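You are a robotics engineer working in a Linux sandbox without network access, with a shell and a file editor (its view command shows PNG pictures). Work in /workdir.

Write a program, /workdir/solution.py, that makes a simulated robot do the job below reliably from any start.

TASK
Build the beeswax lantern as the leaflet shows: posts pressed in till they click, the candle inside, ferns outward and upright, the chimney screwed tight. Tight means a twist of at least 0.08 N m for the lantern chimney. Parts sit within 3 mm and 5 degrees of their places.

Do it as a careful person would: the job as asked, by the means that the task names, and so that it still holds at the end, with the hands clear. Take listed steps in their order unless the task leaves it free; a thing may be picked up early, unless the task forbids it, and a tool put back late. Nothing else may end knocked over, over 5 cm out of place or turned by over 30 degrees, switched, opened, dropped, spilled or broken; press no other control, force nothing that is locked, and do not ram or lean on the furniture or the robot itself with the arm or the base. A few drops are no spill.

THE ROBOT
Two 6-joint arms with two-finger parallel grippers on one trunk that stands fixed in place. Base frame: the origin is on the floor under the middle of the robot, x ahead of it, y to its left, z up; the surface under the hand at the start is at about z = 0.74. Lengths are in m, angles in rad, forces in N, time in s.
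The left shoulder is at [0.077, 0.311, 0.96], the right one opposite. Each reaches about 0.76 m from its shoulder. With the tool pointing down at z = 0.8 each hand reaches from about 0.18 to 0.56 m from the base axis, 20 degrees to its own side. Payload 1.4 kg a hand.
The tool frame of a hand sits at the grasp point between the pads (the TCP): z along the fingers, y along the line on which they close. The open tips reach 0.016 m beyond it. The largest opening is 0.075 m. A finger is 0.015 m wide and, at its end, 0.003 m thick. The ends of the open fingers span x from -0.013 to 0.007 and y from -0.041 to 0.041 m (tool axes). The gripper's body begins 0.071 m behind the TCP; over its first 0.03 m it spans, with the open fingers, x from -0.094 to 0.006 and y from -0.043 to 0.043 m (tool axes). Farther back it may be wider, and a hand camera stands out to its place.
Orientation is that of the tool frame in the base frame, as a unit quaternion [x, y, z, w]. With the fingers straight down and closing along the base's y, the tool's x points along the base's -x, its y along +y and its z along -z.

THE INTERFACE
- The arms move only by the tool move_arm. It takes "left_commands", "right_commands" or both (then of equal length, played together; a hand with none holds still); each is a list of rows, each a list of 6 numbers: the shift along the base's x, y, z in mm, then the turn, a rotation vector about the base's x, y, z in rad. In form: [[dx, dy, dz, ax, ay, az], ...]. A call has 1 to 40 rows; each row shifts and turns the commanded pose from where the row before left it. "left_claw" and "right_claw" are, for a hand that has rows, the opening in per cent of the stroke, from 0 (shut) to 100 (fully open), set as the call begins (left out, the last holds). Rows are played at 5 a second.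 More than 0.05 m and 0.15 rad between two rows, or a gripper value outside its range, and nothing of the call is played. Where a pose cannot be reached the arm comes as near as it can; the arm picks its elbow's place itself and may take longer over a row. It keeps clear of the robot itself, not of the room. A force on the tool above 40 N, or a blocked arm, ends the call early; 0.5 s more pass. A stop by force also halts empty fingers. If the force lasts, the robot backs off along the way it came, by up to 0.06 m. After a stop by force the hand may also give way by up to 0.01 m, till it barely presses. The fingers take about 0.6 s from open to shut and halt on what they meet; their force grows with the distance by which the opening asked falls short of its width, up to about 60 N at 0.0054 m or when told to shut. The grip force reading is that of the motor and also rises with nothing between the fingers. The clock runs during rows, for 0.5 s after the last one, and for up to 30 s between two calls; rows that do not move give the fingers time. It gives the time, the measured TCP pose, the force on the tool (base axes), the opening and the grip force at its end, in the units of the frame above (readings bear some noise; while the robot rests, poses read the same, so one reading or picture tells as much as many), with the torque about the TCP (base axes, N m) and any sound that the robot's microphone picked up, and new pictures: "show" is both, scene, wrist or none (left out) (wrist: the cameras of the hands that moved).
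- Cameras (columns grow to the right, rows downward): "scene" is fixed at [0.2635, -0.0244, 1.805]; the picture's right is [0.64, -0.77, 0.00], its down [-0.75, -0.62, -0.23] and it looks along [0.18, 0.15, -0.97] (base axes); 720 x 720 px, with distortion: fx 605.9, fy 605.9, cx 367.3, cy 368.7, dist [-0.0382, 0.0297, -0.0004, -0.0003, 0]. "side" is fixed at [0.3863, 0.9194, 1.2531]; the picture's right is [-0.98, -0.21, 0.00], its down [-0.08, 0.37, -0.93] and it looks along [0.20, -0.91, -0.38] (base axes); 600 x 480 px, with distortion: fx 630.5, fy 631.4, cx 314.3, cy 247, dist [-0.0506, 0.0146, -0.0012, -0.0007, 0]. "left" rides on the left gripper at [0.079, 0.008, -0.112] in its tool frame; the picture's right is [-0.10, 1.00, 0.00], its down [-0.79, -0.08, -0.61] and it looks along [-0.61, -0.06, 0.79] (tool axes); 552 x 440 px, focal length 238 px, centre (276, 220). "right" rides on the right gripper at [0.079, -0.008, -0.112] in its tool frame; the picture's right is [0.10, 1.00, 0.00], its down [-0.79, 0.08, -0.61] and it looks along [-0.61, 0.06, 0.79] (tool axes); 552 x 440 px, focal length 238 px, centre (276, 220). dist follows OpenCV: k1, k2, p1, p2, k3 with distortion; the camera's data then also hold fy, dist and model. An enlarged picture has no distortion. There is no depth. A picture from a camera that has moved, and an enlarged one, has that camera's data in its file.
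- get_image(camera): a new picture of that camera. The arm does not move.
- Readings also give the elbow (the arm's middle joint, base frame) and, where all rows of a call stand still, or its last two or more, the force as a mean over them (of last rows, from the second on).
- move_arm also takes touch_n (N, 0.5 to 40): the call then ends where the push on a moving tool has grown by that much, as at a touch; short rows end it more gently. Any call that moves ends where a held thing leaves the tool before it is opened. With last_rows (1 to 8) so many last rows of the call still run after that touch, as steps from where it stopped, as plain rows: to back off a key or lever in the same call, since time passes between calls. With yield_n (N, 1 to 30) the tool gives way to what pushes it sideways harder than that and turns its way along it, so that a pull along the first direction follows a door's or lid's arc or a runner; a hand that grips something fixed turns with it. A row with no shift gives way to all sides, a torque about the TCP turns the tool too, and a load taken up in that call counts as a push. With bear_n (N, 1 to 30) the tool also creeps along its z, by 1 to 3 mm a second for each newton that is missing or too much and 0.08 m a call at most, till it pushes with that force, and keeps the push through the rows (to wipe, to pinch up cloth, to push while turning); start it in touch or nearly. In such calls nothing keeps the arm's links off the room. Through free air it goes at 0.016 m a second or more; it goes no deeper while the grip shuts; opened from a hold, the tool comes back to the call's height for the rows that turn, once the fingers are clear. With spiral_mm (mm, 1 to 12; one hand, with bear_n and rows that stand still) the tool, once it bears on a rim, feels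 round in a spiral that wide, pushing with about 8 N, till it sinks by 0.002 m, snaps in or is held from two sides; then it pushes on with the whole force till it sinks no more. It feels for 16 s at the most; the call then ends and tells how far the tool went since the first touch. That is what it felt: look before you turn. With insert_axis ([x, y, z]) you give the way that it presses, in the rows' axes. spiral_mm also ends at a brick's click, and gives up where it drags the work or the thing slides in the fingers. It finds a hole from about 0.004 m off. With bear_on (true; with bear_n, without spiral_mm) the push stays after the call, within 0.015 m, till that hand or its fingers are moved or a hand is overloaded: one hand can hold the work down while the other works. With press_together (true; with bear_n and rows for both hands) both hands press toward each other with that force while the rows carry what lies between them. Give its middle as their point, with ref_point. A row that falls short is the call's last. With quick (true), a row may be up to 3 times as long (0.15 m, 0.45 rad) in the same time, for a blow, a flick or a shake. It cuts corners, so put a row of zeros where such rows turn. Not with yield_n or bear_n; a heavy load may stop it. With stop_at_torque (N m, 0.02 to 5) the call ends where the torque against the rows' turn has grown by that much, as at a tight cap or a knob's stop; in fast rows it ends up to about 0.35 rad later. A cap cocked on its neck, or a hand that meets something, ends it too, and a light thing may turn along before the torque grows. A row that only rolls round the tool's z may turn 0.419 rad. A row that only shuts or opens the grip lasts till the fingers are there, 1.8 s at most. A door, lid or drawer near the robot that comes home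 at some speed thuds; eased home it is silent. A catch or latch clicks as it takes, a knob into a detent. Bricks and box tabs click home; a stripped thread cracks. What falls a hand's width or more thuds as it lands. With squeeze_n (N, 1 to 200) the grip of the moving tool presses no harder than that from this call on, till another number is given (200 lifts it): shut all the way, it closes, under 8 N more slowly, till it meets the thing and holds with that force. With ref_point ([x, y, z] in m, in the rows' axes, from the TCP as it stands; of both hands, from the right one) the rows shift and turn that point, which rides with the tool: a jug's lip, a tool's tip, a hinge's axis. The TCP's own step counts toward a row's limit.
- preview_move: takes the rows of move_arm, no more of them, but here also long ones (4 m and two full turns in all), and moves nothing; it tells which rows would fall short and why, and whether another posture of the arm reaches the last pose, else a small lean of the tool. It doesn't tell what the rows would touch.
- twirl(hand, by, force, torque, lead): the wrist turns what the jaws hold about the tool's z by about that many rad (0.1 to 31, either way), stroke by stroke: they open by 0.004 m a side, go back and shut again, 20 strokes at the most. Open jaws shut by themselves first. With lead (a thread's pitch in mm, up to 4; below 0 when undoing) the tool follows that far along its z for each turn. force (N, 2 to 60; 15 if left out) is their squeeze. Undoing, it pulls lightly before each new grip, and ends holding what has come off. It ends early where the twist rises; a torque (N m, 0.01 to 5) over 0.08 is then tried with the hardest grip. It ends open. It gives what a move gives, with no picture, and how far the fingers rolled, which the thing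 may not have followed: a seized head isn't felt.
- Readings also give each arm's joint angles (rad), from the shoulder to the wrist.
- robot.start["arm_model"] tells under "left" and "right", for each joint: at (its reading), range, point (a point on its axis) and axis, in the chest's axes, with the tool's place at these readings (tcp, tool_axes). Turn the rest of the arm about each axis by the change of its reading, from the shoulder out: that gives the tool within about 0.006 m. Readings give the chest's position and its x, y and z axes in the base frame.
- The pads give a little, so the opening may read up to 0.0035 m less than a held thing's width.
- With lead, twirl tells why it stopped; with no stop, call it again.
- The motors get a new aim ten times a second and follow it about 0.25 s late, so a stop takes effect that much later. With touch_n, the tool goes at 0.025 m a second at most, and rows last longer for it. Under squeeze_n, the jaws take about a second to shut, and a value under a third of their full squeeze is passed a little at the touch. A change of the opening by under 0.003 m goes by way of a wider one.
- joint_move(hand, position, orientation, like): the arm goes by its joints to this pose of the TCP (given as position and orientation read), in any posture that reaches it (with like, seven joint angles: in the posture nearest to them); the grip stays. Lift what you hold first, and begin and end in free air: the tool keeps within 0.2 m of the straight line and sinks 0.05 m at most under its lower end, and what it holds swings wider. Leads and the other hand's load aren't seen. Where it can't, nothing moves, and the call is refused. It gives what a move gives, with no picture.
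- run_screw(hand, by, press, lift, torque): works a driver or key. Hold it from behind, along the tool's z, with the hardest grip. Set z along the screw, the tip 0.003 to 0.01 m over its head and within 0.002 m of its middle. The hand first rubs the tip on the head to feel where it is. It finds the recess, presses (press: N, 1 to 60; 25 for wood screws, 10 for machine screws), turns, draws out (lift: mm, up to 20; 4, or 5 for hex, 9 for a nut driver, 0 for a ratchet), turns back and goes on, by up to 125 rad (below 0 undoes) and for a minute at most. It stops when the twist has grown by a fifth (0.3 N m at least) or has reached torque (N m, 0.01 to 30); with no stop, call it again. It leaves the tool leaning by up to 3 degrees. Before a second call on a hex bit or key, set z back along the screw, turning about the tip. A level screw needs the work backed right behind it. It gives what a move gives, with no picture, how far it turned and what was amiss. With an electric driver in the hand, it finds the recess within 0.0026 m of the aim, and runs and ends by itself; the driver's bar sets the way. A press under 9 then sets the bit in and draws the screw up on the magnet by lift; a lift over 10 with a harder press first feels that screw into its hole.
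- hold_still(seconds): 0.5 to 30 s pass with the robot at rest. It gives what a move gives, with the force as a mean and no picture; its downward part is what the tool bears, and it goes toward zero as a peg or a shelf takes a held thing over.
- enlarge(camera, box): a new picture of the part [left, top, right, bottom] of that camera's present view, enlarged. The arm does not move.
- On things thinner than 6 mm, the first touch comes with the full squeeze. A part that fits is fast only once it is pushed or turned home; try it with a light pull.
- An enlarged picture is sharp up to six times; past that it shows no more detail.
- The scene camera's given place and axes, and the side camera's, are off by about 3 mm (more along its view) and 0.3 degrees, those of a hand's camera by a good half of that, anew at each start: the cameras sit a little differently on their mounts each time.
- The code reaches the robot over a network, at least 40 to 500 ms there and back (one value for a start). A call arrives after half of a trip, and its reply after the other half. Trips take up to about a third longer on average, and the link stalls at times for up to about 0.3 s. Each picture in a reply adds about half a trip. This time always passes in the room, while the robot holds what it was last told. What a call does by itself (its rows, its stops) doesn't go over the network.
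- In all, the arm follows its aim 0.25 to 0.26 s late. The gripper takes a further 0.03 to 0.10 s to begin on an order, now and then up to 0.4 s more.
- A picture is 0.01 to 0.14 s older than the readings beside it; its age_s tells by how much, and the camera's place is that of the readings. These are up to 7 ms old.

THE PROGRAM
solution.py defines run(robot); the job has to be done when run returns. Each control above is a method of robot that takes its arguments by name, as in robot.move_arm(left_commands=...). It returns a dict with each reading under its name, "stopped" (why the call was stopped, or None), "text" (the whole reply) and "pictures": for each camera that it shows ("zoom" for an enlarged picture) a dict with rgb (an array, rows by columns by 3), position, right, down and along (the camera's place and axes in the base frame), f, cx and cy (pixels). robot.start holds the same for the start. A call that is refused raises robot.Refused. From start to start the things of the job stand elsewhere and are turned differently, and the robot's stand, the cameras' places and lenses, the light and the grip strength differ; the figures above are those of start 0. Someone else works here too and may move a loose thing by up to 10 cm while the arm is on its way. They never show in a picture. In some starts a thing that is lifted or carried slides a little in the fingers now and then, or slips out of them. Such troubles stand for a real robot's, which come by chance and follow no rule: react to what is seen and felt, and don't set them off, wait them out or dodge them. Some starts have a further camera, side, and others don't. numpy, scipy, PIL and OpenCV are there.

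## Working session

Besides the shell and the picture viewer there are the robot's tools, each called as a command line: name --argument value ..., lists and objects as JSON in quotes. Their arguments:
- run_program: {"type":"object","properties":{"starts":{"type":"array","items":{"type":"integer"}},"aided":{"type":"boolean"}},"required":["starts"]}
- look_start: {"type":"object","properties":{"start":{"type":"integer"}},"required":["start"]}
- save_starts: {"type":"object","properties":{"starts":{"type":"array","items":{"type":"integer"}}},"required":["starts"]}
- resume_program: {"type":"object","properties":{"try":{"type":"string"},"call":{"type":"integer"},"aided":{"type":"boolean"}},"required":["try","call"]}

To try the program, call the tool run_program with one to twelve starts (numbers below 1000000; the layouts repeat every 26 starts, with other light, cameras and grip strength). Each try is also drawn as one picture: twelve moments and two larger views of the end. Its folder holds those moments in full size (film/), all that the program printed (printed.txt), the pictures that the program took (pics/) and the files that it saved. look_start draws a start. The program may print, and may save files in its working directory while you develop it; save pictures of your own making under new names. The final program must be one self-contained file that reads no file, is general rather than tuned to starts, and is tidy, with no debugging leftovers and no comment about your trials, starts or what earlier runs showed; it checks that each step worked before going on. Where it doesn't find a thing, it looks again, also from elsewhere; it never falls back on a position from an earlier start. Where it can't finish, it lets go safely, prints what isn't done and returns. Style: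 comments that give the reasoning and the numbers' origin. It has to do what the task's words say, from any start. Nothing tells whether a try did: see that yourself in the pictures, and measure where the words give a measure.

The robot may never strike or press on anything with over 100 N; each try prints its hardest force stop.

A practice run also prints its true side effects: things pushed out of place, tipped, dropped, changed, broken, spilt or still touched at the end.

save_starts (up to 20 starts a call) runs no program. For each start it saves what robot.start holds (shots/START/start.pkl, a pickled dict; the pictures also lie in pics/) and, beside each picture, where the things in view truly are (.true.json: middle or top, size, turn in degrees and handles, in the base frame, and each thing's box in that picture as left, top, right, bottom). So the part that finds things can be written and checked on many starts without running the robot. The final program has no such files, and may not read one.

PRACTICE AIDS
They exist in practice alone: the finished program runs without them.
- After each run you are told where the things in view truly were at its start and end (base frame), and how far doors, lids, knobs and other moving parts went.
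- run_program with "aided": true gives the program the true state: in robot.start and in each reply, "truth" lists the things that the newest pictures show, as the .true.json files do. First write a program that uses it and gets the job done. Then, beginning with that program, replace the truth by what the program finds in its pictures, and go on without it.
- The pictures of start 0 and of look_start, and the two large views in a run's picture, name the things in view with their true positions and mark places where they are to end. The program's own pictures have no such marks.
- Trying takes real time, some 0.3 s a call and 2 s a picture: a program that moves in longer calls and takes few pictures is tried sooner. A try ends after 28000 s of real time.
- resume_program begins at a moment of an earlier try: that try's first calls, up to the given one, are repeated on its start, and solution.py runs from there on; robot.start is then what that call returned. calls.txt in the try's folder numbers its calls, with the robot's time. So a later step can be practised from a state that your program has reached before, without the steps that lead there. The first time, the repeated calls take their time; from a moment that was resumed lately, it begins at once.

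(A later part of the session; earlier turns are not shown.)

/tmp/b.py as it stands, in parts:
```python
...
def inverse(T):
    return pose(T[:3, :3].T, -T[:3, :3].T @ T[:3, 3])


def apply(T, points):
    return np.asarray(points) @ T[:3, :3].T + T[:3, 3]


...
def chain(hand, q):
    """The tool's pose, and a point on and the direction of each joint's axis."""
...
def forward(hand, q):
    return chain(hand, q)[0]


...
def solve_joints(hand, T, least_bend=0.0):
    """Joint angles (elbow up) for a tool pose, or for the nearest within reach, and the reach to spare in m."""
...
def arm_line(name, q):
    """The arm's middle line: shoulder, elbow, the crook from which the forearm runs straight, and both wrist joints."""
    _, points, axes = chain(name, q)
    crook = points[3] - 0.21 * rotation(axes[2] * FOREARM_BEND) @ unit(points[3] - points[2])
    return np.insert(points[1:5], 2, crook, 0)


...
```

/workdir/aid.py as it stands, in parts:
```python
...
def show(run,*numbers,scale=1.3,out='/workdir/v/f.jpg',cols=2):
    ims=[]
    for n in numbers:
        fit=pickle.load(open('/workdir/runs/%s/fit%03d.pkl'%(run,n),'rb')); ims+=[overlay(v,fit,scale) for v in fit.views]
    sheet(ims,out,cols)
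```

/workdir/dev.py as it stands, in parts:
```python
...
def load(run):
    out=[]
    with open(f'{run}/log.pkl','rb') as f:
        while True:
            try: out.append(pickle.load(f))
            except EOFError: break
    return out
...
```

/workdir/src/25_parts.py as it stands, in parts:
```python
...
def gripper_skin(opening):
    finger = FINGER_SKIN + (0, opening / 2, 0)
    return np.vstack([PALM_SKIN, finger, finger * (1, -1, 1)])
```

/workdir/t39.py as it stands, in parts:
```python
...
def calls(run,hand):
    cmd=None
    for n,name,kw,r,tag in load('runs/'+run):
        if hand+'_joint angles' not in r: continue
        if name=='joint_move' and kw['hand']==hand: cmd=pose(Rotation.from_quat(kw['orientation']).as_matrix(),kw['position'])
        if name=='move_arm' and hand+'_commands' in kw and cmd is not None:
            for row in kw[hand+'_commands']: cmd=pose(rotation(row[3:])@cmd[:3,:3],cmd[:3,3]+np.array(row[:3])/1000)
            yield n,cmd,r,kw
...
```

```bash
cd /workdir; cat > t43.py <<'EOF'
from t39 import *
import glob
def seg2(name,q):
    T,p,a=chain(name,q); L=lambda a,b,n:np.linspace(a,b,n)
    return {'up':L(p[1],p[2],14),'fore':L(p[2],p[3],14),'wr':L(p[3],p[4],6),'roll':L(p[4],apply(T,(-0.044,0,-0.07)),8),'fing':L(apply(T,(-0.044,0,-0.07)),T[:3,3],6),'cam':apply(T,[(0.079,0,-0.112)])}
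rows=[]
for run in sorted(glob.glob('runs/03[456]_*')):
    run=run[5:]
    for hand in SIDE:
        for n,cmd,r,kw in calls(run,hand):
            q={h:np.delete(r[h+'_joint angles'],2) for h in SIDE}
            Ts={h:forward(h,q[h]) for h in SIDE}
            if norm(Ts['left'][:3,3]-Ts['right'][:3,3])<0.4:
                A,B=seg2(hand,q[hand]),seg2(OTHER[hand],q[OTHER[hand]]); d={}
                for i in A:
                    for j in B:
                        k='-'.join(sorted((i,j))); d[k]=min(d.get(k,9),norm(A[i][:,None]-B[j],axis=2).min())
                rows.append((run[-3:],n,'other arm' in r['text'],d))
keys=list(rows[0][3]); lo={k:sorted({(round(r[3][k]*1000),r[0]) for r in rows if not r[2] and r[0] not in('242','227')})[:3] for k in keys}
for k in keys:
    if lo[k][0][0]<170: print(k,lo[k])
seen=set()
for run,n,h,d in rows:
    if h and (run,n//20) not in seen:
        seen.add((run,n//20)); print(run,n,[(k,round(v*1000)) for k,v in sorted(d.items(),key=lambda x:x[1])[:5]])
EOF
python3 t43.py; python3 - <<'EOF'
from dev import *
L=load('runs/036_start242')
for a,b in zip(L,L[1:]):
    if b[1]=='joint_move' and b[0]>300: print(b[0],round(b[3]['t']-a[3]['t'],2),a[3]['left_position'],b[2]['position'],b[3]['left_position'],[l for l in b[3]['text'].split('\n')][:2],[l[-60:] for l in a[3]['text'].split('\n') if 'reach' in l])
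EOF
```

```text
fore-up [(154, '236'), (155, '236'), (157, '236')]
up-wr [(154, '236'), (157, '236'), (158, '236')]
roll-up [(160, '236'), (162, '236'), (167, '254')]
fore-fore [(140, '236'), (142, '236'), (144, '236')]
fore-wr [(140, '236'), (144, '236'), (145, '236')]
fore-roll [(126, '239'), (126, '244'), (127, '218')]
fing-fore [(94, '218'), (111, '214'), (116, '221')]
roll-wr [(123, '218'), (125, '221'), (126, '218')]
fing-wr [(95, '214'), (95, '218'), (108, '221')]
roll-roll [(124, '218'), (128, '218'), (128, '221')]
fing-roll [(94, '243'), (95, '243'), (97, '214')]
cam-roll [(116, '228'), (118, '228'), (119, '228')]
fing-fing [(90, '243'), (91, '243'), (92, '243')]
cam-fing [(116, '228'), (118, '228'), (118, 't40')]
218 190 [('fing-roll', 148), ('fing-fing', 149), ('fing-wr', 159), ('roll-wr', 163), ('roll-roll', 164)]
221 210 [('fing-roll', 115), ('fing-fing', 119), ('fing-wr', 124), ('roll-wr', 126), ('roll-roll', 130)]
227 67 [('fing-fore', 88), ('fing-up', 126), ('fore-roll', 135), ('roll-up', 165), ('fing-wr', 185)]
227 84 [('fing-fore', 86), ('fing-up', 126), ('fore-roll', 135), ('roll-up', 165), ('fing-wr', 182)]
227 100 [('fing-fore', 86), ('fing-up', 126), ('fore-roll', 135), ('roll-up', 166), ('fing-wr', 183)]
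242 155 [('roll-roll', 146), ('fing-roll', 146), ('fing-fing', 149), ('roll-wr', 150), ('fing-wr', 150)]
242 190 [('roll-roll', 145), ('fing-roll', 145), ('fing-fing', 148), ('roll-wr', 149), ('fing-wr', 149)]
242 200 [('roll-roll', 146), ('fing-roll', 146), ('roll-wr', 148), ('fing-wr', 148), ('fing-fing', 149)]
242 232 [('roll-roll', 141), ('fing-roll', 141), ('fing-fing', 143), ('roll-wr', 145), ('fing-wr', 145)]
242 247 [('roll-roll', 142), ('fing-roll', 142), ('fing-fing', 145), ('roll-wr', 146), ('fing-wr', 146)]
242 262 [('roll-roll', 141), ('fing-roll', 141), ('fing-fing', 144), ('roll-wr', 145), ('fing-wr', 145)]
242 289 [('roll-roll', 142), ('fing-roll', 142), ('fing-fing', 144), ('roll-wr', 146), ('fing-wr', 146)]
242 307 [('roll-roll', 141), ('fing-roll', 141), ('fing-fing', 143), ('roll-wr', 146), ('fing-wr', 146)]
308 1.3 [0.2699, -0.0808, 0.8777] [0.2699362565269961, -0.0809103634590653, 0.8778741993226092] [0.2689, -0.0799, 0.8777] ['t: 624.8', 'left_position: [0.2689, -0.0799, 0.8777]'] ['rm would meet the other arm; short by 0.006 m and 0.017 rad)']
319 1.2 [0.2684, -0.0821, 0.8786] [0.2683772818994912, -0.08196752085750139, 0.8787318133219708] [0.2683, -0.082, 0.8788] ['t: 640.6', 'left_position: [0.2683, -0.082, 0.8788]'] [' arm would meet the other arm; short by 0.005 m and 0.0 rad)']
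```

```bash
cd /workdir; cat > t44.py <<'EOF'
from t39 import *
for run,hand,ns in (('036_start242','left',(155,232,289)),('034_start218','right',(189,190,191)),('034_start218','left',(189,190,191,192)),('034_start221','right',(210,))):
  for n,cmd,r,kw in calls(run,hand):
    if n in ns and 'other arm' in r['text']:
        q={h:np.delete(r[h+'_joint angles'],2) for h in SIDE}; T={h:forward(h,q[h]) for h in SIDE}
        S={h:gripper_skin(r[h+'_gripper_width']) for h in SIDE}
        D=norm(apply(T['left'],S['left'])[:,None]-apply(T['right'],S['right']),axis=2); i,j=np.unravel_index(D.argmin(),D.shape)
        print(run[-3:],hand,n,round(D.min()*1000),'L',(S['left'][i]*1000).round(),'R',(S['right'][j]*1000).round(),'| R tcp in L',(apply(inverse(T['left']),T['right'][:3,3])*1000).round(),'L tcp in R',(apply(inverse(T['right']),T['left'][:3,3])*1000).round(),[l[-70:] for l in r['text'].split('\n') if 'reach' in l])
EOF
python3 t44.py; ls runs/036_start242/film
```

```text
242 left 155 31 L [ -76.   31. -156.] R [-92.  63. -66.] | R tcp in L [-79. 146. -54.] L tcp in R [-66. 123. 105.] ['row 1: the arm would meet the other arm; short by 0.003 m and 0.0 rad)']
242 left 232 26 L [ -76.   31. -156.] R [-92.  63. -66.] | R tcp in L [-76. 141. -53.] L tcp in R [-61. 121. 100.] ['row 1: the arm would meet the other arm; short by 0.005 m and 0.0 rad)']
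242 left 289 27 L [ -76.   31. -156.] R [-92.  63. -66.] | R tcp in L [-75. 142. -52.] L tcp in R [-62. 121. 100.] ['row 1: the arm would meet the other arm; short by 0.005 m and 0.0 rad)']
218 left 190 47 L [ -92.   31. -200.] R [-84.  61. -58.] | R tcp in L [-190.   18.  -93.] L tcp in R [ 23. 161. 138.] ['w 1: the arm would meet the other arm; short by 0.013 m and 0.035 rad)']
221 right 210 12 L [ -92.  -31. -200.] R [-84.  61. -58.] | R tcp in L [-151.  -41. -102.] L tcp in R [-22.  86. 165.] [' 30: the arm would meet the other arm; short by 0.005 m and 0.017 rad)']
00_0s.png
01_111s.png
02_242s.png
03_467s.png
04_883s.png
05_1189s.png
06_1544s.png
07_2106s.png
08_2675s.png
09_3035s.png
10_3383s.png
11_3786s.png
```

```bash
cd /workdir; awk '/CHECKPOINT 11/{p=1} p' runs/036_start253/out.txt | sed 's/^ *//; s/  */ /g; s/\[ /[/g; s/lag \[[^]]*\] //' | cut -c1-230 | head -84
```

```text
CHECKPOINT 11 507 05:55:56
> attempt(.) #507
> mount_pane() #507
> find_stray(pane) #507
> mount(pane,.,0.11,(0.0006,0.0004,0.0012,0.025,0.014,0.006),(3)) #507
> fetch(pane,.,.,0.138) #507
> take(right,pane,grip(tilt 10)) #507
> reach_for(right,pane,grip(tilt 10)) #507
> travel(left,[252 461 1020]) #507
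#508 l [251. 461.8 1019.2] F [-1.2 -2. -1.9] w 0.0746 0.1 
> travel(right,[528 -356 915]) #508
> withdraw(right) #508
#509 r [296.5 3.8 922.5] F [-0.4 0.2 -0.4] w 0.0139 0.0 
#510 r claw 0.020 [549.6 -357. 915.1] F [-3.8 1.6 -1.5] w 0.0199 0.1 
> look(right,pane) #510
fit 159 locate pane holder 0.82/167 pane 0.51/154 | hand [0.1, -0.3, 0.6, 1.2, 1.1, -0.2] pane holder [0.2, 3.8, 0.0, 0.4, -0.4, -3.7] pane [-0.2, 0.5, -0.0, 64.7, -0.0, -2.2]
fit 160 locate pane holder 0.82/167 pane 0.51/154 | hand [0.1, -0.3, 0.6, 1.2, 1.1, -0.2] pane holder [0.2, 3.8, 0.0, 0.4, -0.4, -3.6] pane [-0.1, 0.5, -0.0, 64.6, -0.0, -2.1]
fit 161 locate pane holder 0.82/167 pane 0.51/154 | hand [0.1, -0.3, 0.6, 1.2, 1.1, -0.2] pane holder [0.2, 3.8, 0.0, 0.4, -0.4, -3.7] pane [-0.2, 0.5, -0.0, 64.7, -0.0, -2.2]
fit 162 locate pane holder 0.82/167 pane 0.51/154 | hand [0.1, -0.3, 0.6, 1.2, 1.1, -0.2] pane holder [0.2, 3.8, 0.0, 0.4, -0.4, -3.6] pane [-0.1, 0.5, -0.0, 64.6, -0.0, -2.1]
fit 163 locate pane holder 0.82/167 pane 0.51/154 | hand [0.1, -0.0, 0.4, 0.7, 0.8, -0.2] pane holder [0.2, 4.2, 0.1, 1.4, -1.2, -3.5] pane [-0.1, 0.5, -0.0, 64.0, -0.0, -1.8]
fit 164 locate pane holder 0.82/167 pane 0.52/154 | hand [0.1, -0.0, 0.4, 0.7, 0.8, -0.1] pane holder [0.2, 4.2, 0.1, 1.4, -1.1, -3.5] pane [-0.2, 0.5, -0.0, 64.1, -0.0, -2.4]
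#513 r [531.3 -352.8 873.9] F [-3.5 -0.6 -0.5] w 0.0199 0.1 
> look(right,pane) #513
fit 165 locate pane holder 0.81/164 pane 0.28/214 | hand [0.1, 0.3, -0.2, -0.1, -0.5, 0.1] pane holder [0.2, -0.5, -0.0, -0.1, 0.6, 1.2] pane [0.9, 0.1, -0.0, 4.7, 0.5, -4.1]
fit 166 locate pane holder 0.81/164 pane 0.30/216 | hand [0.1, 0.3, -0.2, -0.2, -0.4, 0.1] pane holder [0.2, -0.5, -0.0, -0.1, 0.5, 1.1] pane [0.8, 0.1, -0.0, 6.0, 0.2, -4.5]
fit 167 locate pane holder 0.80/164 pane 0.28/214 | hand [0.1, 0.3, -0.2, -0.1, -0.5, 0.1] pane holder [0.2, -0.5, -0.0, -0.1, 0.6, 1.2] pane [1.0, 0.0, -0.0, 4.5, 0.5, -4.1]
fit 168 locate pane holder 0.81/164 pane 0.30/216 | hand [0.1, 0.3, -0.2, -0.2, -0.4, 0.1] pane holder [0.2, -0.5, -0.0, -0.1, 0.5, 1.1] pane [0.8, 0.1, -0.0, 6.1, 0.2, -4.8]
fit 169 locate pane holder 0.81/164 pane 0.28/214 | hand [-0.0, 0.1, -0.1, 0.1, -0.5, -0.1] pane holder [0.3, -0.7, -0.1, -0.1, 1.0, 1.4] pane [0.9, 0.1, -0.0, 4.6, 0.5, -4.2]
fit 170 locate pane holder 0.80/164 pane 0.30/216 | hand [-0.0, 0.1, -0.1, 0.0, -0.4, -0.1] pane holder [0.3, -0.7, -0.1, -0.2, 0.8, 1.3] pane [0.8, 0.1, -0.0, 6.1, 0.3, -4.7]
!! TROUBLE the pane is not where it was
!! TROUBLE the pane is not where it was
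!! TROUBLE the pane is not where it was
!! TROUBLE the pane is not where it was
!! TROUBLE the pane is not where it was
!! TROUBLE the pane is not where it was
> withdraw(left) #515
> withdraw(right) #515
#516 r [553.5 -354.4 889.1] F [0.2 -0.2 -1.3] w 0.0199 0.0 
> survey() #516
> travel(right,[252 -461 1020]) #516
#517 r [251. -460.6 1021.8] F [1. -0.7 1.5] w 0.0199 0.1 
MATCH base 0.83 [312 -47 741] -88
MATCH roof 0.85 [573 133 749] -83
MATCH chimney 0.71 [699 88 740] -90
MATCH pane holder 0.63 [574 -329 740] 107
MATCH post holder 1.0 [354 228 740] -123
MATCH roof rest 0.98 [605 304 740] -90
> mount_pane() #518
> find_stray(pane) #518
> mount(pane,.,0.11,(0.0006,0.0004,0.0012,0.025,0.014,0.006),(3)) #518
> fetch(pane,.,.,0.138) #518
> take(right,pane,grip(tilt 10)) #518
> reach_for(right,pane,grip(tilt 10)) #518
> travel(right,[532 -355 914]) #518
#519 r claw 0.020 [606.1 -362.6 915.7] F [-5.9 0.8 -2.7] w 0.0199 0.1 
> look(right,pane) #519
fit 171 locate pane holder 0.79/140 pane 0.12/212 | hand [0.1, 0.5, 2.0, 0.5, 1.6, -0.4] pane holder [-0.9, -2.5, 0.1, 0.2, -0.5, -2.1] pane [1.3, -0.5, 0.0, -2.8, -0.2, 5.5]
fit 172 locate pane holder 0.74/162 pane 0.37/208 | hand [0.1, 0.5, 1.6, 2.0, 2.1, -0.6] pane holder [-0.9, -2.5, 0.1, 0.8, -0.7, -1.0] pane [-0.6, 1.4, -0.0, 113.1, -0.1, -4.4]
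fit 173 locate pane holder 0.74/157 pane 0.15/212 | hand [0.1, 0.5, 1.6, 1.6, 2.3, -0.6] pane holder [-0.9, -2.5, 0.1, 0.7, -0.7, 0.5] pane [2.4, -0.8, -0.0, 23.0, 0.0, 18.8]
fit 174 locate pane holder 0.76/160 pane 0.24/206 | hand [0.1, 0.5, 1.8, 1.7, 1.8, -0.5] pane holder [-0.9, -2.6, 0.1, 0.7, -0.6, -0.7] pane [2.9, -0.7, 0.0, 52.5, 0.4, 6.8]
fit 175 locate pane holder 0.78/160 pane 0.25/206 | hand [0.1, 0.3, 1.6, 1.5, 1.3, -0.4] pane holder [-0.9, -2.7, 0.5, 2.2, -1.5, -0.5] pane [2.9, -0.7, 0.0, 51.1, 0.3, 6.5]
fit 176 locate pane holder 0.75/162 pane 0.37/208 | hand [0.1, 0.2, 1.3, 1.9, 1.7, -0.5] pane holder [-0.9, -2.6, 0.5, 2.7, -2.1, -0.8] pane [-0.6, 1.4, -0.0, 112.1, -0.1, -5.1]
!! TROUBLE the pane is not where it was
!! TROUBLE the pane is not where it was
!! TROUBLE the pane is not where it was
!! TROUBLE the pane is not where it was
!! TROUBLE the pane is not where it was
!! TROUBLE the pane is not where it was
> withdraw(left) #521
> withdraw(right) #521
> survey() #521
> travel(right,[252 -461 1020]) #521
#522 r [252.1 -460.4 1020.8] F [2.1 -0.2 1. ] w 0.0199 0.0 
MATCH base 0.83 [312 -47 741] -88
MATCH roof 0.84 [573 133 749] -83
MATCH chimney 0.7 [699 88 740] -90
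MATCH pane holder 0.64 [574 -329 740] 107
MATCH post holder 1.0 [354 228 740] -123
MATCH roof rest 0.98 [605 304 740] -90
> mount_pane() #523
> find_stray(pane) #523
> mount(pane,.,0.11,(0.0006,0.0004,0.0012,0.025,0.014,0.006),(3)) #523
> fetch(pane,.,.,0.138) #523
> take(right,pane,grip(tilt 10)) #523
```

```bash
cd /workdir; python3 t39.py 036_start253 right 505 535 | sed 's/  */ /g; s/\[ /[/g' | cut -c1-130; grep -E "^ *#(510|513|519) " runs/036_start253/out.txt | sed 's/  */ /g'; grep -nE "slide_rack|bring_rack|> drag|out of reach" runs/036_start253/out.txt | sed 's/  */ /g' | cut -c1-250; python3 -c "
from aid import *
show('036_start253',166,172,scale=1.1)"
```

```text
509 9 [287 17 926] dev [-1 0 -6] lag [2 13 5 -3 0 -2] q [0.91 0.42 1.52 1.03 1.67 0.82] hand-up 305 hand-hand 336 
510 27 [551 -358 917] dev [21 0 5] lag [4 -8 -1 -86 1 7] q [-0.1 0.87 0.82 1.44 1.39 -2. ] up-up 614 up-f1 654 
513 9 [532 -351 874] dev [8 -2 5] lag [-5 -14 4 -33 -5 -4] q [-0.08 0.93 0.88 1.44 1.41 -1.97] up-up 614 up-f1 655 
516 7 [555 -353 891] dev [20 -2 -1] lag [0 -5 13 -93 2 -3] q [-0.08 0.94 0.79 1.43 1.41 -1.97] up-up 614 up-f1 656 
517 32 [250 -469 1024] dev [1 0 0] lag [2 8 -8 7 -3 -4] q [-0.74 -0.11 1.74 1.27 1.53 -0.09] f1-f1 602 f1-up 602 
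519 34 [607 -361 921] dev [32 -7 9] lag [-5 -17 21 -149 6 5] q [-0.09 1.01 0.58 1.38 1.41 -1.98] up-up 614 up-f1 659 
522 33 [251 -469 1024] dev [2 1 0] lag [7 10 -8 4 -2 -4] q [-0.73 -0.11 1.74 1.26 1.53 -0.09] f1-f1 602 f1-up 602 
524 35 [605 -360 922] dev [30 -6 11] lag [-6 -24 29 -145 -1 0] q [-0.09 1. 0.58 1.38 1.41 -1.99] up-up 614 up-f1 659 
527 33 [252 -469 1023] dev [3 1 -1] lag [10 12 -6 -1 0 1] q [-0.73 -0.11 1.74 1.26 1.54 -0.08] f1-f1 603 f1-up 603 
529 35 [605 -360 921] dev [30 -5 10] lag [-6 -24 31 -147 -5 3] q [-0.09 1. 0.58 1.38 1.4 -1.98] up-up 614 up-f1 659 
532 33 [250 -469 1022] dev [1 0 -2] lag [5 5 2 -3 0 -6] q [-0.74 -0.12 1.75 1.26 1.54 -0.09] f1-f1 602 f1-up 602 
534 34 [601 -358 921] dev [26 -4 10] lag [-3 -33 44 -138 0 7] q [-0.08 0.99 0.6 1.39 1.41 -1.98] up-up 614 up-f1 658 
 #510 r claw 0.020 [ 549.6 -357. 915.1] lag [ 4 -8 -1 -86 1 7] F [-3.8 1.6 -1.5] w 0.0199 0.1 
 #513 r [ 531.3 -352.8 873.9] lag [ -5 -14 4 -33 -5 -4] F [-3.5 -0.6 -0.5] w 0.0199 0.1 
 #519 r claw 0.020 [ 606.1 -362.6 915.7] lag [ -5 -17 21 -149 6 5] F [-5.9 0.8 -2.7] w 0.0199 0.1 
57: > drag(base,.,[305 -45 740]) #22
734: #471 r [ 505.2 -83.9 1133.4] lag [ -2 2 -9 -10 0 -2] F [-2.2 -2. -0.6] w 0.004 56.0 ['right hand out of reach, approached as far as the arm can: row 25 (row 25: joint 4 at its end (1 is at the shoulder); short by 0.012 m and 0.052 rad)']
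```

View /workdir/v/f.jpg

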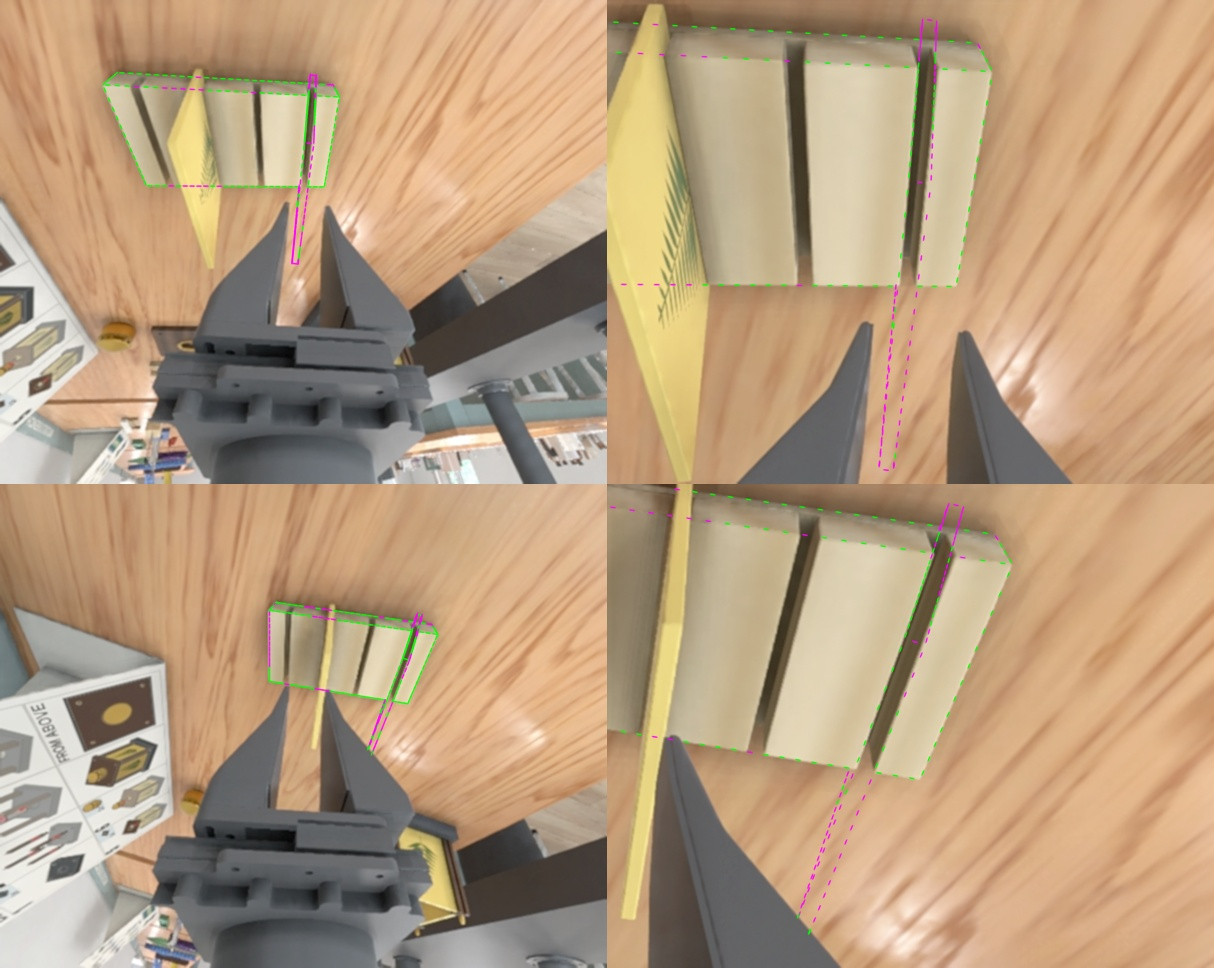

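```bash
cd /workdir; grep -nE "CHECKPOINT|TROUBLE|FIND pane|MATCH pane|> take\(right,pane|pinch\(right,pane|pane holder \[" runs/036_start253/out.txt | sed 's/  */ /g' | awk '/CHECKPOINT 8/{p=1} /CHECKPOINT 11/{p=0} p || /FIND|MATCH/' | cut -c1-200 | uniq | head -40
cat > t45.py <<'EOF'
from t39 import *
import glob
rows=[]
for run in sorted(glob.glob('runs/03[456]_*')):
    run=run[5:]
    for hand in SIDE:
        for n,cmd,r,kw in calls(run,hand):
            q=np.delete(r[hand+'_joint angles'],2); lag=q-solve_joints(hand,cmd)[0]
            if q[3]>1.1 and abs(q[5])>1.0:
                l=arm_line(hand,q); P=apply(forward(hand,q),gripper_skin(r[hand+'_gripper_width'])); F=np.linspace(l[2],l[3],40)[:-10]
                D=norm(P[:,None]-F,axis=2); i,j=np.unravel_index(D.argmin(),D.shape)
                rows.append((round(D.min()*1000),run[-3:],hand[0],n,q[3:].round(2).tolist(),int(lag[3]*1000),(gripper_skin(r[hand+'_gripper_width'])[i]*1000).round().astype(int).tolist(),int(j)))
rows.sort(); seen=set()
for r in rows:
    if (r[1],r[0]//3) not in seen and r[0]<56: seen.add((r[1],r[0]//3)); print(*r)
EOF
python3 t45.py | head -40
```

```text
12: FIND pane holder 0.87 [ 552 -322 740] -71
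460:CHECKPOINT 8 297 05:38:33
466: > take(right,pane,grip(tilt 10)) #297
473: fit 86 locate pane holder 0.83/105 pane 0.85/676 | hand [-0.3, 0.4, -0.3, 1.7, -2.9, -0.2] pane holder [-1.2, -0.9, -0.0, 1.5, 1.3, 3.3] pane [0.1, -0.0, -0.0, -8.9, -0.0, -2.3] pane [0.4, 0.3, -
476: fit 87 locate pane holder 0.85/100 pane 0.90/649 | hand [0.1, 0.1, -0.2, 1.0, -0.5, -0.3] pane holder [0.1, -0.1, -0.0, 1.3, 0.6, -0.2] pane [0.0, -0.1, -0.0, -3.6, -0.2, 1.6] pane [0.1, -0.0, -0
479: > pinch(right,pane,grip(tilt 10)) #307
531:CHECKPOINT 9 346 05:42:27
537: > take(right,pane,grip(tilt -0)) #346
544: fit 99 locate pane holder 0.79/140 pane 0.68/421 | hand [-0.5, 0.0, 0.6, 0.8, -3.3, 0.0] pane holder [0.6, -0.0, 0.1, -0.9, -2.2, 1.2] pane [-0.3, -1.4, -0.0, -11.9, -0.5, 5.9] pane [-0.4, 0.2, -
547: fit 100 locate pane holder 0.76/118 pane 0.69/450 | hand [-0.1, -0.0, -0.8, 0.7, -1.0, -0.0] pane holder [0.4, -0.1, -0.3, -0.7, -1.2, -0.6] pane [-1.3, 1.0, -0.1, 9.4, -0.5, -7.0] pane [0.0, -0.
550: > pinch(right,pane,grip(tilt -0)) #357
636:CHECKPOINT 10 436 05:48:46
642: > take(right,pane,grip(tilt 10)) #436
649: fit 127 locate pane holder 0.26/159 pane 0.13/385 | hand [0.2, -2.0, 0.6, 2.5, -1.4, 0.9] pane holder [0.0, -2.5, 0.0, 0.7, -1.4, 4.1] pane [0.4, 0.1, -0.0, -20.5, 0.1, -5.0] pane [-0.6, 0.2, 0.0
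650: fit 128 locate pane holder 0.22/155 pane 0.17/385 | hand [-0.1, -1.9, 0.7, 3.5, 0.5, -0.1] pane holder [0.4, -2.5, 0.0, -0.6, 0.8, -0.9] pane [3.8, -0.1, -0.0, -21.4, 1.3, -3.6] pane [1.2, -0.3, 
651: fit 129 locate pane holder 0.24/144 pane 0.19/403 | hand [-0.1, -2.1, 0.2, 2.7, 1.0, 0.0] pane holder [0.3, -2.5, -0.1, -0.1, 1.3, 1.3] pane [3.0, -0.0, -0.0, -18.7, 1.2, -1.6] pane [3.7, -0.5, -
652: fit 130 locate pane holder 0.26/159 pane 0.13/385 | hand [0.2, -2.1, 0.3, 2.3, -1.3, 1.0] pane holder [-0.1, -2.5, -0.1, 0.7, -1.4, 5.1] pane [0.8, -0.1, -0.0, -19.9, 0.3, -2.1] pane [-0.6, 0.2, 
653: fit 131 locate pane holder 0.24/155 pane 0.15/384 | hand [-0.1, -2.1, 0.2, 2.9, 1.3, -0.0] pane holder [0.3, -2.5, -0.1, -0.4, 1.6, 1.9] pane [4.7, 0.1, -0.1, -17.5, 2.3, -3.9] pane [0.4, -0.1, -
654: fit 132 locate pane holder 0.27/146 pane 0.20/402 | hand [-0.1, -2.2, 0.1, 2.6, 1.5, -0.1] pane holder [0.3, -2.5, -0.1, 0.0, 1.8, 0.9] pane [3.4, -0.0, -0.0, -19.5, 1.3, -4.1] pane [3.7, -0.4, -
655: fit 133 locate pane holder 0.29/171 pane 0.35/319 | hand [-0.1, 0.1, -0.6, -1.5, -1.1, 0.4] pane holder [-0.5, 26.4, -0.2, 1.3, -1.5, 5.2] pane [1.9, -0.1, -0.0, 42.7, 0.8, -14.1] pane [-0.1, -0.
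656: fit 134 locate pane holder 0.31/165 pane 0.37/313 | hand [-0.0, 0.4, 0.2, -0.6, -0.8, 0.3] pane holder [-0.1, 27.2, 0.1, 0.6, -1.2, 6.6] pane [2.6, -0.2, -0.0, 47.8, 0.9, -13.4] pane [1.6, 0.4, -
657: fit 135 locate pane holder 0.30/164 pane 0.39/315 | hand [0.0, 0.6, 0.7, -0.3, -1.2, 0.4] pane holder [0.0, 27.5, 0.2, 0.5, -1.9, 8.1] pane [3.1, -0.2, -0.0, 50.8, 0.9, -14.8] pane [1.3, 0.4, -0.
658: !! TROUBLE the pane is not where it was
659: !! TROUBLE the pane is not where it was
660: !! TROUBLE the pane is not where it was
661: !! TROUBLE the pane is not where it was
662: !! TROUBLE the pane is not where it was
663: !! TROUBLE the pane is not where it was
672: MATCH pane holder 0.84 [ 551 -322 740] -72
679: > take(right,pane,grip(tilt 10)) #443
684: fit 136 locate pane holder 0.34/164 pane 0.10/299 | hand [-0.4, -0.4, -0.6, -1.8, -0.2, 0.5] pane holder [4.0, -3.0, -0.0, 0.5, 0.0, 3.3] pane [-0.2, 0.1, -0.0, -30.4, 0.3, 3.2] pane [-0.2, 0.2, 
685: fit 137 locate pane holder 0.34/172 pane 0.12/285 | hand [-0.4, -0.5, -1.0, -1.7, -2.0, 0.9] pane holder [3.5, -3.0, -0.1, 0.4, -0.6, 2.9] pane [-4.5, 0.5, 0.0, -104.3, -1.6, 0.0] pane [-0.1, 0.2
686: fit 138 locate pane holder 0.33/160 pane 0.18/275 | hand [-0.4, -0.6, -1.1, 0.3, -0.8, 0.5] pane holder [3.8, -2.8, -0.1, -0.4, -0.2, 7.5] pane [-3.4, 0.6, -0.0, -102.1, -0.8, -2.0] pane [0.8, 0.
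687: fit 139 locate pane holder 0.41/150 pane 0.44/249 | hand [-0.5, 0.5, -2.0, -2.2, -0.1, 0.3] pane holder [3.6, 12.5, -0.1, -0.1, 0.1, 2.3] pane [0.8, -1.0, -0.1, -4.1, 0.1, 1.1] pane [-0.0, 0.1, 0
688: fit 140 locate pane holder 0.40/150 pane 0.46/249 | hand [-0.5, 0.5, -2.1, -2.1, 0.0, 0.3] pane holder [3.6, 12.5, -0.1, -0.2, 0.1, 2.2] pane [0.8, -1.0, -0.1, -3.8, 0.2, 1.0] pane [-0.0, 0.1, 0.
689: fit 141 locate pane holder 0.45/149 pane 0.42/249 | hand [-0.1, 0.0, -0.4, -0.8, -2.6, 0.7] pane holder [4.1, 14.5, -0.1, 0.6, -3.8, 7.8] pane [-3.9, -0.3, 0.1, 7.8, -2.6, 5.0] pane [0.4, -0.6, -
690: fit 142 locate pane holder 0.42/150 pane 0.44/250 | hand [-0.2, -0.3, -1.5, -0.8, -0.5, 0.2] pane holder [3.8, 13.7, -0.4, -0.4, -0.7, 2.8] pane [1.0, -1.1, -0.1, -1.9, -0.4, 2.0] pane [0.1, 0.0,
691: !! TROUBLE the pane is not where it was
692: !! TROUBLE the pane is not where it was
693: !! TROUBLE the pane is not where it was
33 251 r 175 [1.4, 0.7, -1.72] 15 [-92, 31, -200] 29
34 237 r 523 [1.37, 0.68, -1.6] 2 [-92, 31, -200] 29
35 224 r 555 [1.35, 0.68, -1.54] -16 [-92, 31, -200] 29
36 209 r 461 [1.36, 0.72, -1.54] -3 [-92, 31, -200] 29
36 236 r 88 [1.42, 0.96, -1.81] -6 [-92, 31, -200] 29
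36 243 r 477 [1.32, 0.7, -1.62] -10 [-92, 31, -200] 29
36 244 r 621 [1.42, 0.93, -1.84] -9 [-92, 31, -200] 29
37 237 r 185 [1.3, 0.69, -1.72] -1 [-92, 31, -200] 29
39 242 r 1042 [1.25, 0.71, -1.72] 2 [-92, 31, -200] 29
39 243 r 182 [1.26, 0.71, -1.77] -3 [-92, 31, -200] 29
39 244 l 372 [1.37, 0.42, -1.78] -15 [-92, -31, -200] 29
39 254 r 559 [1.49, 2.16, 1.56] -35 [-92, -31, -200] 29
40 236 r 481 [1.41, 2.22, 1.55] -75 [-92, -31, -200] 29
40 239 r 381 [1.52, 1.94, 1.88] 9 [-92, -31, -200] 29
41 246 r 387 [1.49, 1.93, 1.88] 3 [-92, -31, -200] 29
41 253 r 210 [1.24, 0.66, -1.8] 1 [-92, 31, -200] 29
42 236 r 409 [1.52, 1.0, -1.44] -12 [-76, 31, -200] 29
42 254 r 562 [1.44, 2.17, 1.52] -10 [-92, -31, -200] 29
43 219 r 354 [1.48, 2.15, 1.43] 3 [-76, -31, -200] 29
43 221 r 129 [1.28, 0.95, -1.7] 0 [-92, 31, -200] 29
43 239 r 446 [1.51, 1.03, -1.43] -12 [-76, 31, -200] 29
43 242 r 543 [1.26, 0.74, -1.93] 4 [-92, 31, -200] 29
43 244 r 404 [1.45, 2.17, 1.46] -21 [-76, -31, -200] 29
43 246 r 92 [1.3, 0.98, -1.65] -4 [-92, 31, -200] 29
43 248 r 222 [1.38, 0.97, -1.54] 0 [-92, 31, -200] 29
44 224 r 626 [1.25, 2.51, 1.29] 11 [-92, -31, -200] 29
44 233 r 185 [1.32, 0.94, -1.5] -11 [-92, 31, -200] 29
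44 251 r 137 [1.17, 0.43, -1.67] -1 [-92, 31, -200] 29
45 214 r 513 [1.52, 1.42, -1.91] -2 [-76, 31, -200] 29
45 218 r 113 [1.3, 1.0, -1.61] 3 [-92, 31, -200] 29
45 230 r 303 [1.32, 0.96, -1.5] 0 [-92, 31, -200] 29
45 233 r 89 [1.23, 0.94, -1.62] 0 [-92, 31, -200] 29
45 236 r 171 [1.29, 0.94, -1.5] 2 [-92, 31, -200] 29
45 239 r 100 [1.3, 0.98, -1.57] 0 [-92, 31, -200] 29
45 244 r 230 [1.4, 1.0, -1.49] -3 [-92, 31, -200] 29
45 246 r 486 [1.44, 1.04, -1.45] 5 [-76, 31, -200] 29
45 251 r 100 [1.23, 0.94, -1.6] 2 [-92, 31, -200] 29
45 254 r 568 [1.3, 2.17, 1.54] -2 [-92, -31, -200] 29
46 208 r 256 [1.24, 0.95, -1.53] -8 [-92, 31, -200] 29
46 212 r 141 [1.22, 0.96, -1.61] 5 [-92, 31, -200] 29
```

```bash
cd /workdir && ls && wc -l src/*.py && cat src/00_head.py src/10_geometry.py && df -h . | tail -1
```

```text
__pycache__
aid.py
build.sh
dev.py
dims.py
e35.py
ed.py
exp.py
jl.py
k0.py
kin.py
lib.py
old
peek.sh
pics
runs
s2.py
seg.sh
shots
solution.py
src
start0
sumry.py
sumry.txt
t1.py
t10.py
t11.py
t12.py
t13.py
t14.py
t15.py
t16.py
t17.py
t18.py
t19.py
t2.py
t20.py
t21.py
t22.py
t23.py
t24.py
t25.py
t26.py
t27.py
t28.py
t29.py
t3.py
t30.py
t31.py
t32.py
t33.py
t34.py
t35.py
t36.py
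t37.py
t38.py
t39.py
t4.py
t40.py
t41.py
t42.py
t43.py
t44.py
t45.py
t5.py
t6.py
t7.py
t8.py
t9.py
traced.py
v
    13 src/00_head.py
   178 src/10_geometry.py
   127 src/20_shapes.py
   181 src/25_parts.py
   326 src/30_vision.py
   151 src/35_survey.py
   256 src/40_hand.py
   122 src/50_paths.py
   588 src/70_work.py
   387 src/80_job.py
  2329 total
"""Builds the beeswax lantern."""
import contextlib
import itertools
import math

import cv2
import numpy as np
from numpy.linalg import norm
from scipy.linalg import block_diag
from scipy.spatial import ConvexHull
from scipy.spatial.transform import Rotation


# ---------------------------------------------------------------------------
# Poses and the arms' kinematics
# ---------------------------------------------------------------------------
TABLE = 0.74
SIDE = {"left": 1.0, "right": -1.0}
OTHER = {"left": "right", "right": "left"}
DEG = np.pi / 180
UPRIGHT = np.array([0.0, 0.0, 1.0])
POINT_DOWN = np.diag([-1.0, 1.0, -1.0])     # the tool's axes with the fingers down

# Link lengths and joint ranges as robot.start["arm_model"] gives them.
UPPER_ARM = 0.264
FOREARM = np.hypot(0.245, 0.06)
FOREARM_BEND = np.arctan2(0.06, 0.245)
WRIST_DROP = 0.074
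WRIST_TO_TCP = np.array([0.044, 0.0, 0.1663])
JOINT_LOW = np.array([-2.583, -1.536, 0.035, -1.536, 0.035, -2.059])
JOINT_HIGH = np.array([3.019, 2.059, 3.054, 1.536, 3.107, 2.059])


def rot_x(a):
    c, s = math.cos(a), math.sin(a)
    return np.array([[1, 0, 0], [0, c, -s], [0, s, c]])


def rot_y(a):
    c, s = math.cos(a), math.sin(a)
    return np.array([[c, 0, s], [0, 1, 0], [-s, 0, c]])


def rot_z(a):
    c, s = math.cos(a), math.sin(a)
    return np.array([[c, -s, 0], [s, c, 0], [0, 0, 1]])


def rotation(vector):
    return cv2.Rodrigues(np.asarray(vector, float))[0]


def rotation_vector(R):
    return Rotation.from_matrix(R).as_rotvec()


def pose(R=None, p=(0, 0, 0)):
    T = np.eye(4)
    if R is not None:
        T[:3, :3] = R
    T[:3, 3] = p
    return T


def shift(x=0.0, y=0.0, z=0.0):
    return pose(None, (x, y, z))


def standing(x, y, yaw, z=TABLE):
    return pose(rot_z(yaw), (x, y, z))


def inverse(T):
    return pose(T[:3, :3].T, -T[:3, :3].T @ T[:3, 3])


def apply(T, points):
    return np.asarray(points) @ T[:3, :3].T + T[:3, 3]


def nudge(step):
    """The pose of a small step: three shifts, then a rotation vector."""
    return pose(rotation(step[3:]), step[:3])


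def step_of(T):
    return np.concatenate([T[:3, 3], rotation_vector(T[:3, :3])])


def gap(A, B):
    """Distance and angle between two poses."""
    return norm(A[:3, 3] - B[:3, 3]), norm(rotation_vector(A[:3, :3].T @ B[:3, :3]))


def between(A, B, part):
    turn = rotation_vector(B[:3, :3] @ A[:3, :3].T)
    return pose(rotation(turn * part) @ A[:3, :3], A[:3, 3] + (B[:3, 3] - A[:3, 3]) * part)


def yaw_of(T):
    return math.atan2(T[1, 0] - T[0, 1], T[0, 0] + T[1, 1])


def lean_of(T):
    return math.acos(min(1.0, max(-1.0, T[2, 2])))


def wrap(angle, period=2 * np.pi):
    return (angle + period / 2) % period - period / 2


def unit(v):
    return v / np.maximum(norm(v, axis=-1, keepdims=True), 1e-12)


def tool_axes(heading, tilt):
    """Fingers tilted from straight down toward `heading`; they close level."""
    return rot_z(heading) @ rot_y(-tilt) @ POINT_DOWN


def shoulder(hand):
    return np.array([0.06, 0.3 * SIDE[hand], 0.96])


def bearing(hand, point):
    d = np.asarray(point)[:2] - shoulder(hand)[:2]
    return math.atan2(d[1], d[0])


def chain(hand, q):
    """The tool's pose, and a point on and the direction of each joint's axis."""
    s = SIDE[hand]
    R1 = rot_z(-s * q[0])
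    p2 = shoulder(hand) + R1[:, 0] * 0.02
    R2 = R1 @ rot_y(q[1])
    p3 = p2 + R2[:, 2] * UPPER_ARM
    R3 = R2 @ rot_y(q[2] - np.pi / 2)
    p4 = p3 + R3 @ (0.245, 0, 0.06)
    R4 = R3 @ rot_y(q[3] - np.pi / 2)
    p5 = p4 - R4[:, 2] * WRIST_DROP
    R5 = R4 @ rot_x(s * (q[4] - np.pi / 2))
    R = R5 @ rot_z(s * q[5]) @ POINT_DOWN
    points = np.array([shoulder(hand), p2, p3, p4, p5, p5])
    axes = np.array([-s * UPRIGHT, R1[:, 1], R1[:, 1], R1[:, 1], s * R4[:, 0], s * R5[:, 2]])
    return pose(R, p5 + R @ WRIST_TO_TCP), points, axes


def forward(hand, q):
    return chain(hand, q)[0]


def jacobian(hand, q):
    """The TCP's shift and turn (base axes) for each joint's turn."""
    T, points, axes = chain(hand, q)
    return np.vstack([np.cross(axes, T[:3, 3] - points).T, axes.T])


def solve_joints(hand, T, least_bend=0.0):
    """Joint angles (elbow up) for a tool pose, or for the nearest within reach, and the reach to spare in m."""
    s, R = SIDE[hand], T[:3, :3]
    w = T[:3, 3] - R @ WRIST_TO_TCP - shoulder(hand)
    swing = math.atan2(w[1], w[0])
    M = rot_z(-swing) @ R @ POINT_DOWN
    pitch = math.atan2(M[0, 2], M[2, 2])
    sway = -math.asin(min(1.0, max(-1.0, M[1, 2])))
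    roll = math.atan2(M[1, 0], M[1, 1])
    r = math.hypot(w[0], w[1]) - 0.02 + WRIST_DROP * math.sin(pitch)
    z = w[2] + WRIST_DROP * math.cos(pitch)
    d = math.hypot(r, z)
    bend = math.acos(min(math.cos(least_bend), max(-1.0, (d * d - UPPER_ARM ** 2 - FOREARM ** 2) / (2 * UPPER_ARM * FOREARM))))
    q2 = math.atan2(r, z) - math.atan2(FOREARM * math.sin(bend), UPPER_ARM + FOREARM * math.cos(bend))
    q3 = bend + FOREARM_BEND
    q = np.array([-s * swing, q2, q3, pitch - q2 - q3 + np.pi, s * sway + np.pi / 2, s * roll])
    return q, UPPER_ARM + FOREARM - d


def within_range(hand, q):
    """The nearest joint angles inside the ranges, with the elbow not quite straight."""
    if q[2] < FOREARM_BEND + 0.1:
        q = solve_joints(hand, forward(hand, q), least_bend=0.1)[0]
    return np.clip(q, JOINT_LOW + 0.01, JOINT_HIGH - 0.01)


def ease_of(q, spare):
    """How far joint angles lie inside the arm's range, in rad; below 0 is out of reach.

    0.1 m of spare reach counts as 1 rad.
    """
    return min((q - JOINT_LOW).min(), (JOINT_HIGH - q).min(), spare * 10)


/dev/vda        252G   20G   62G  25% /
```

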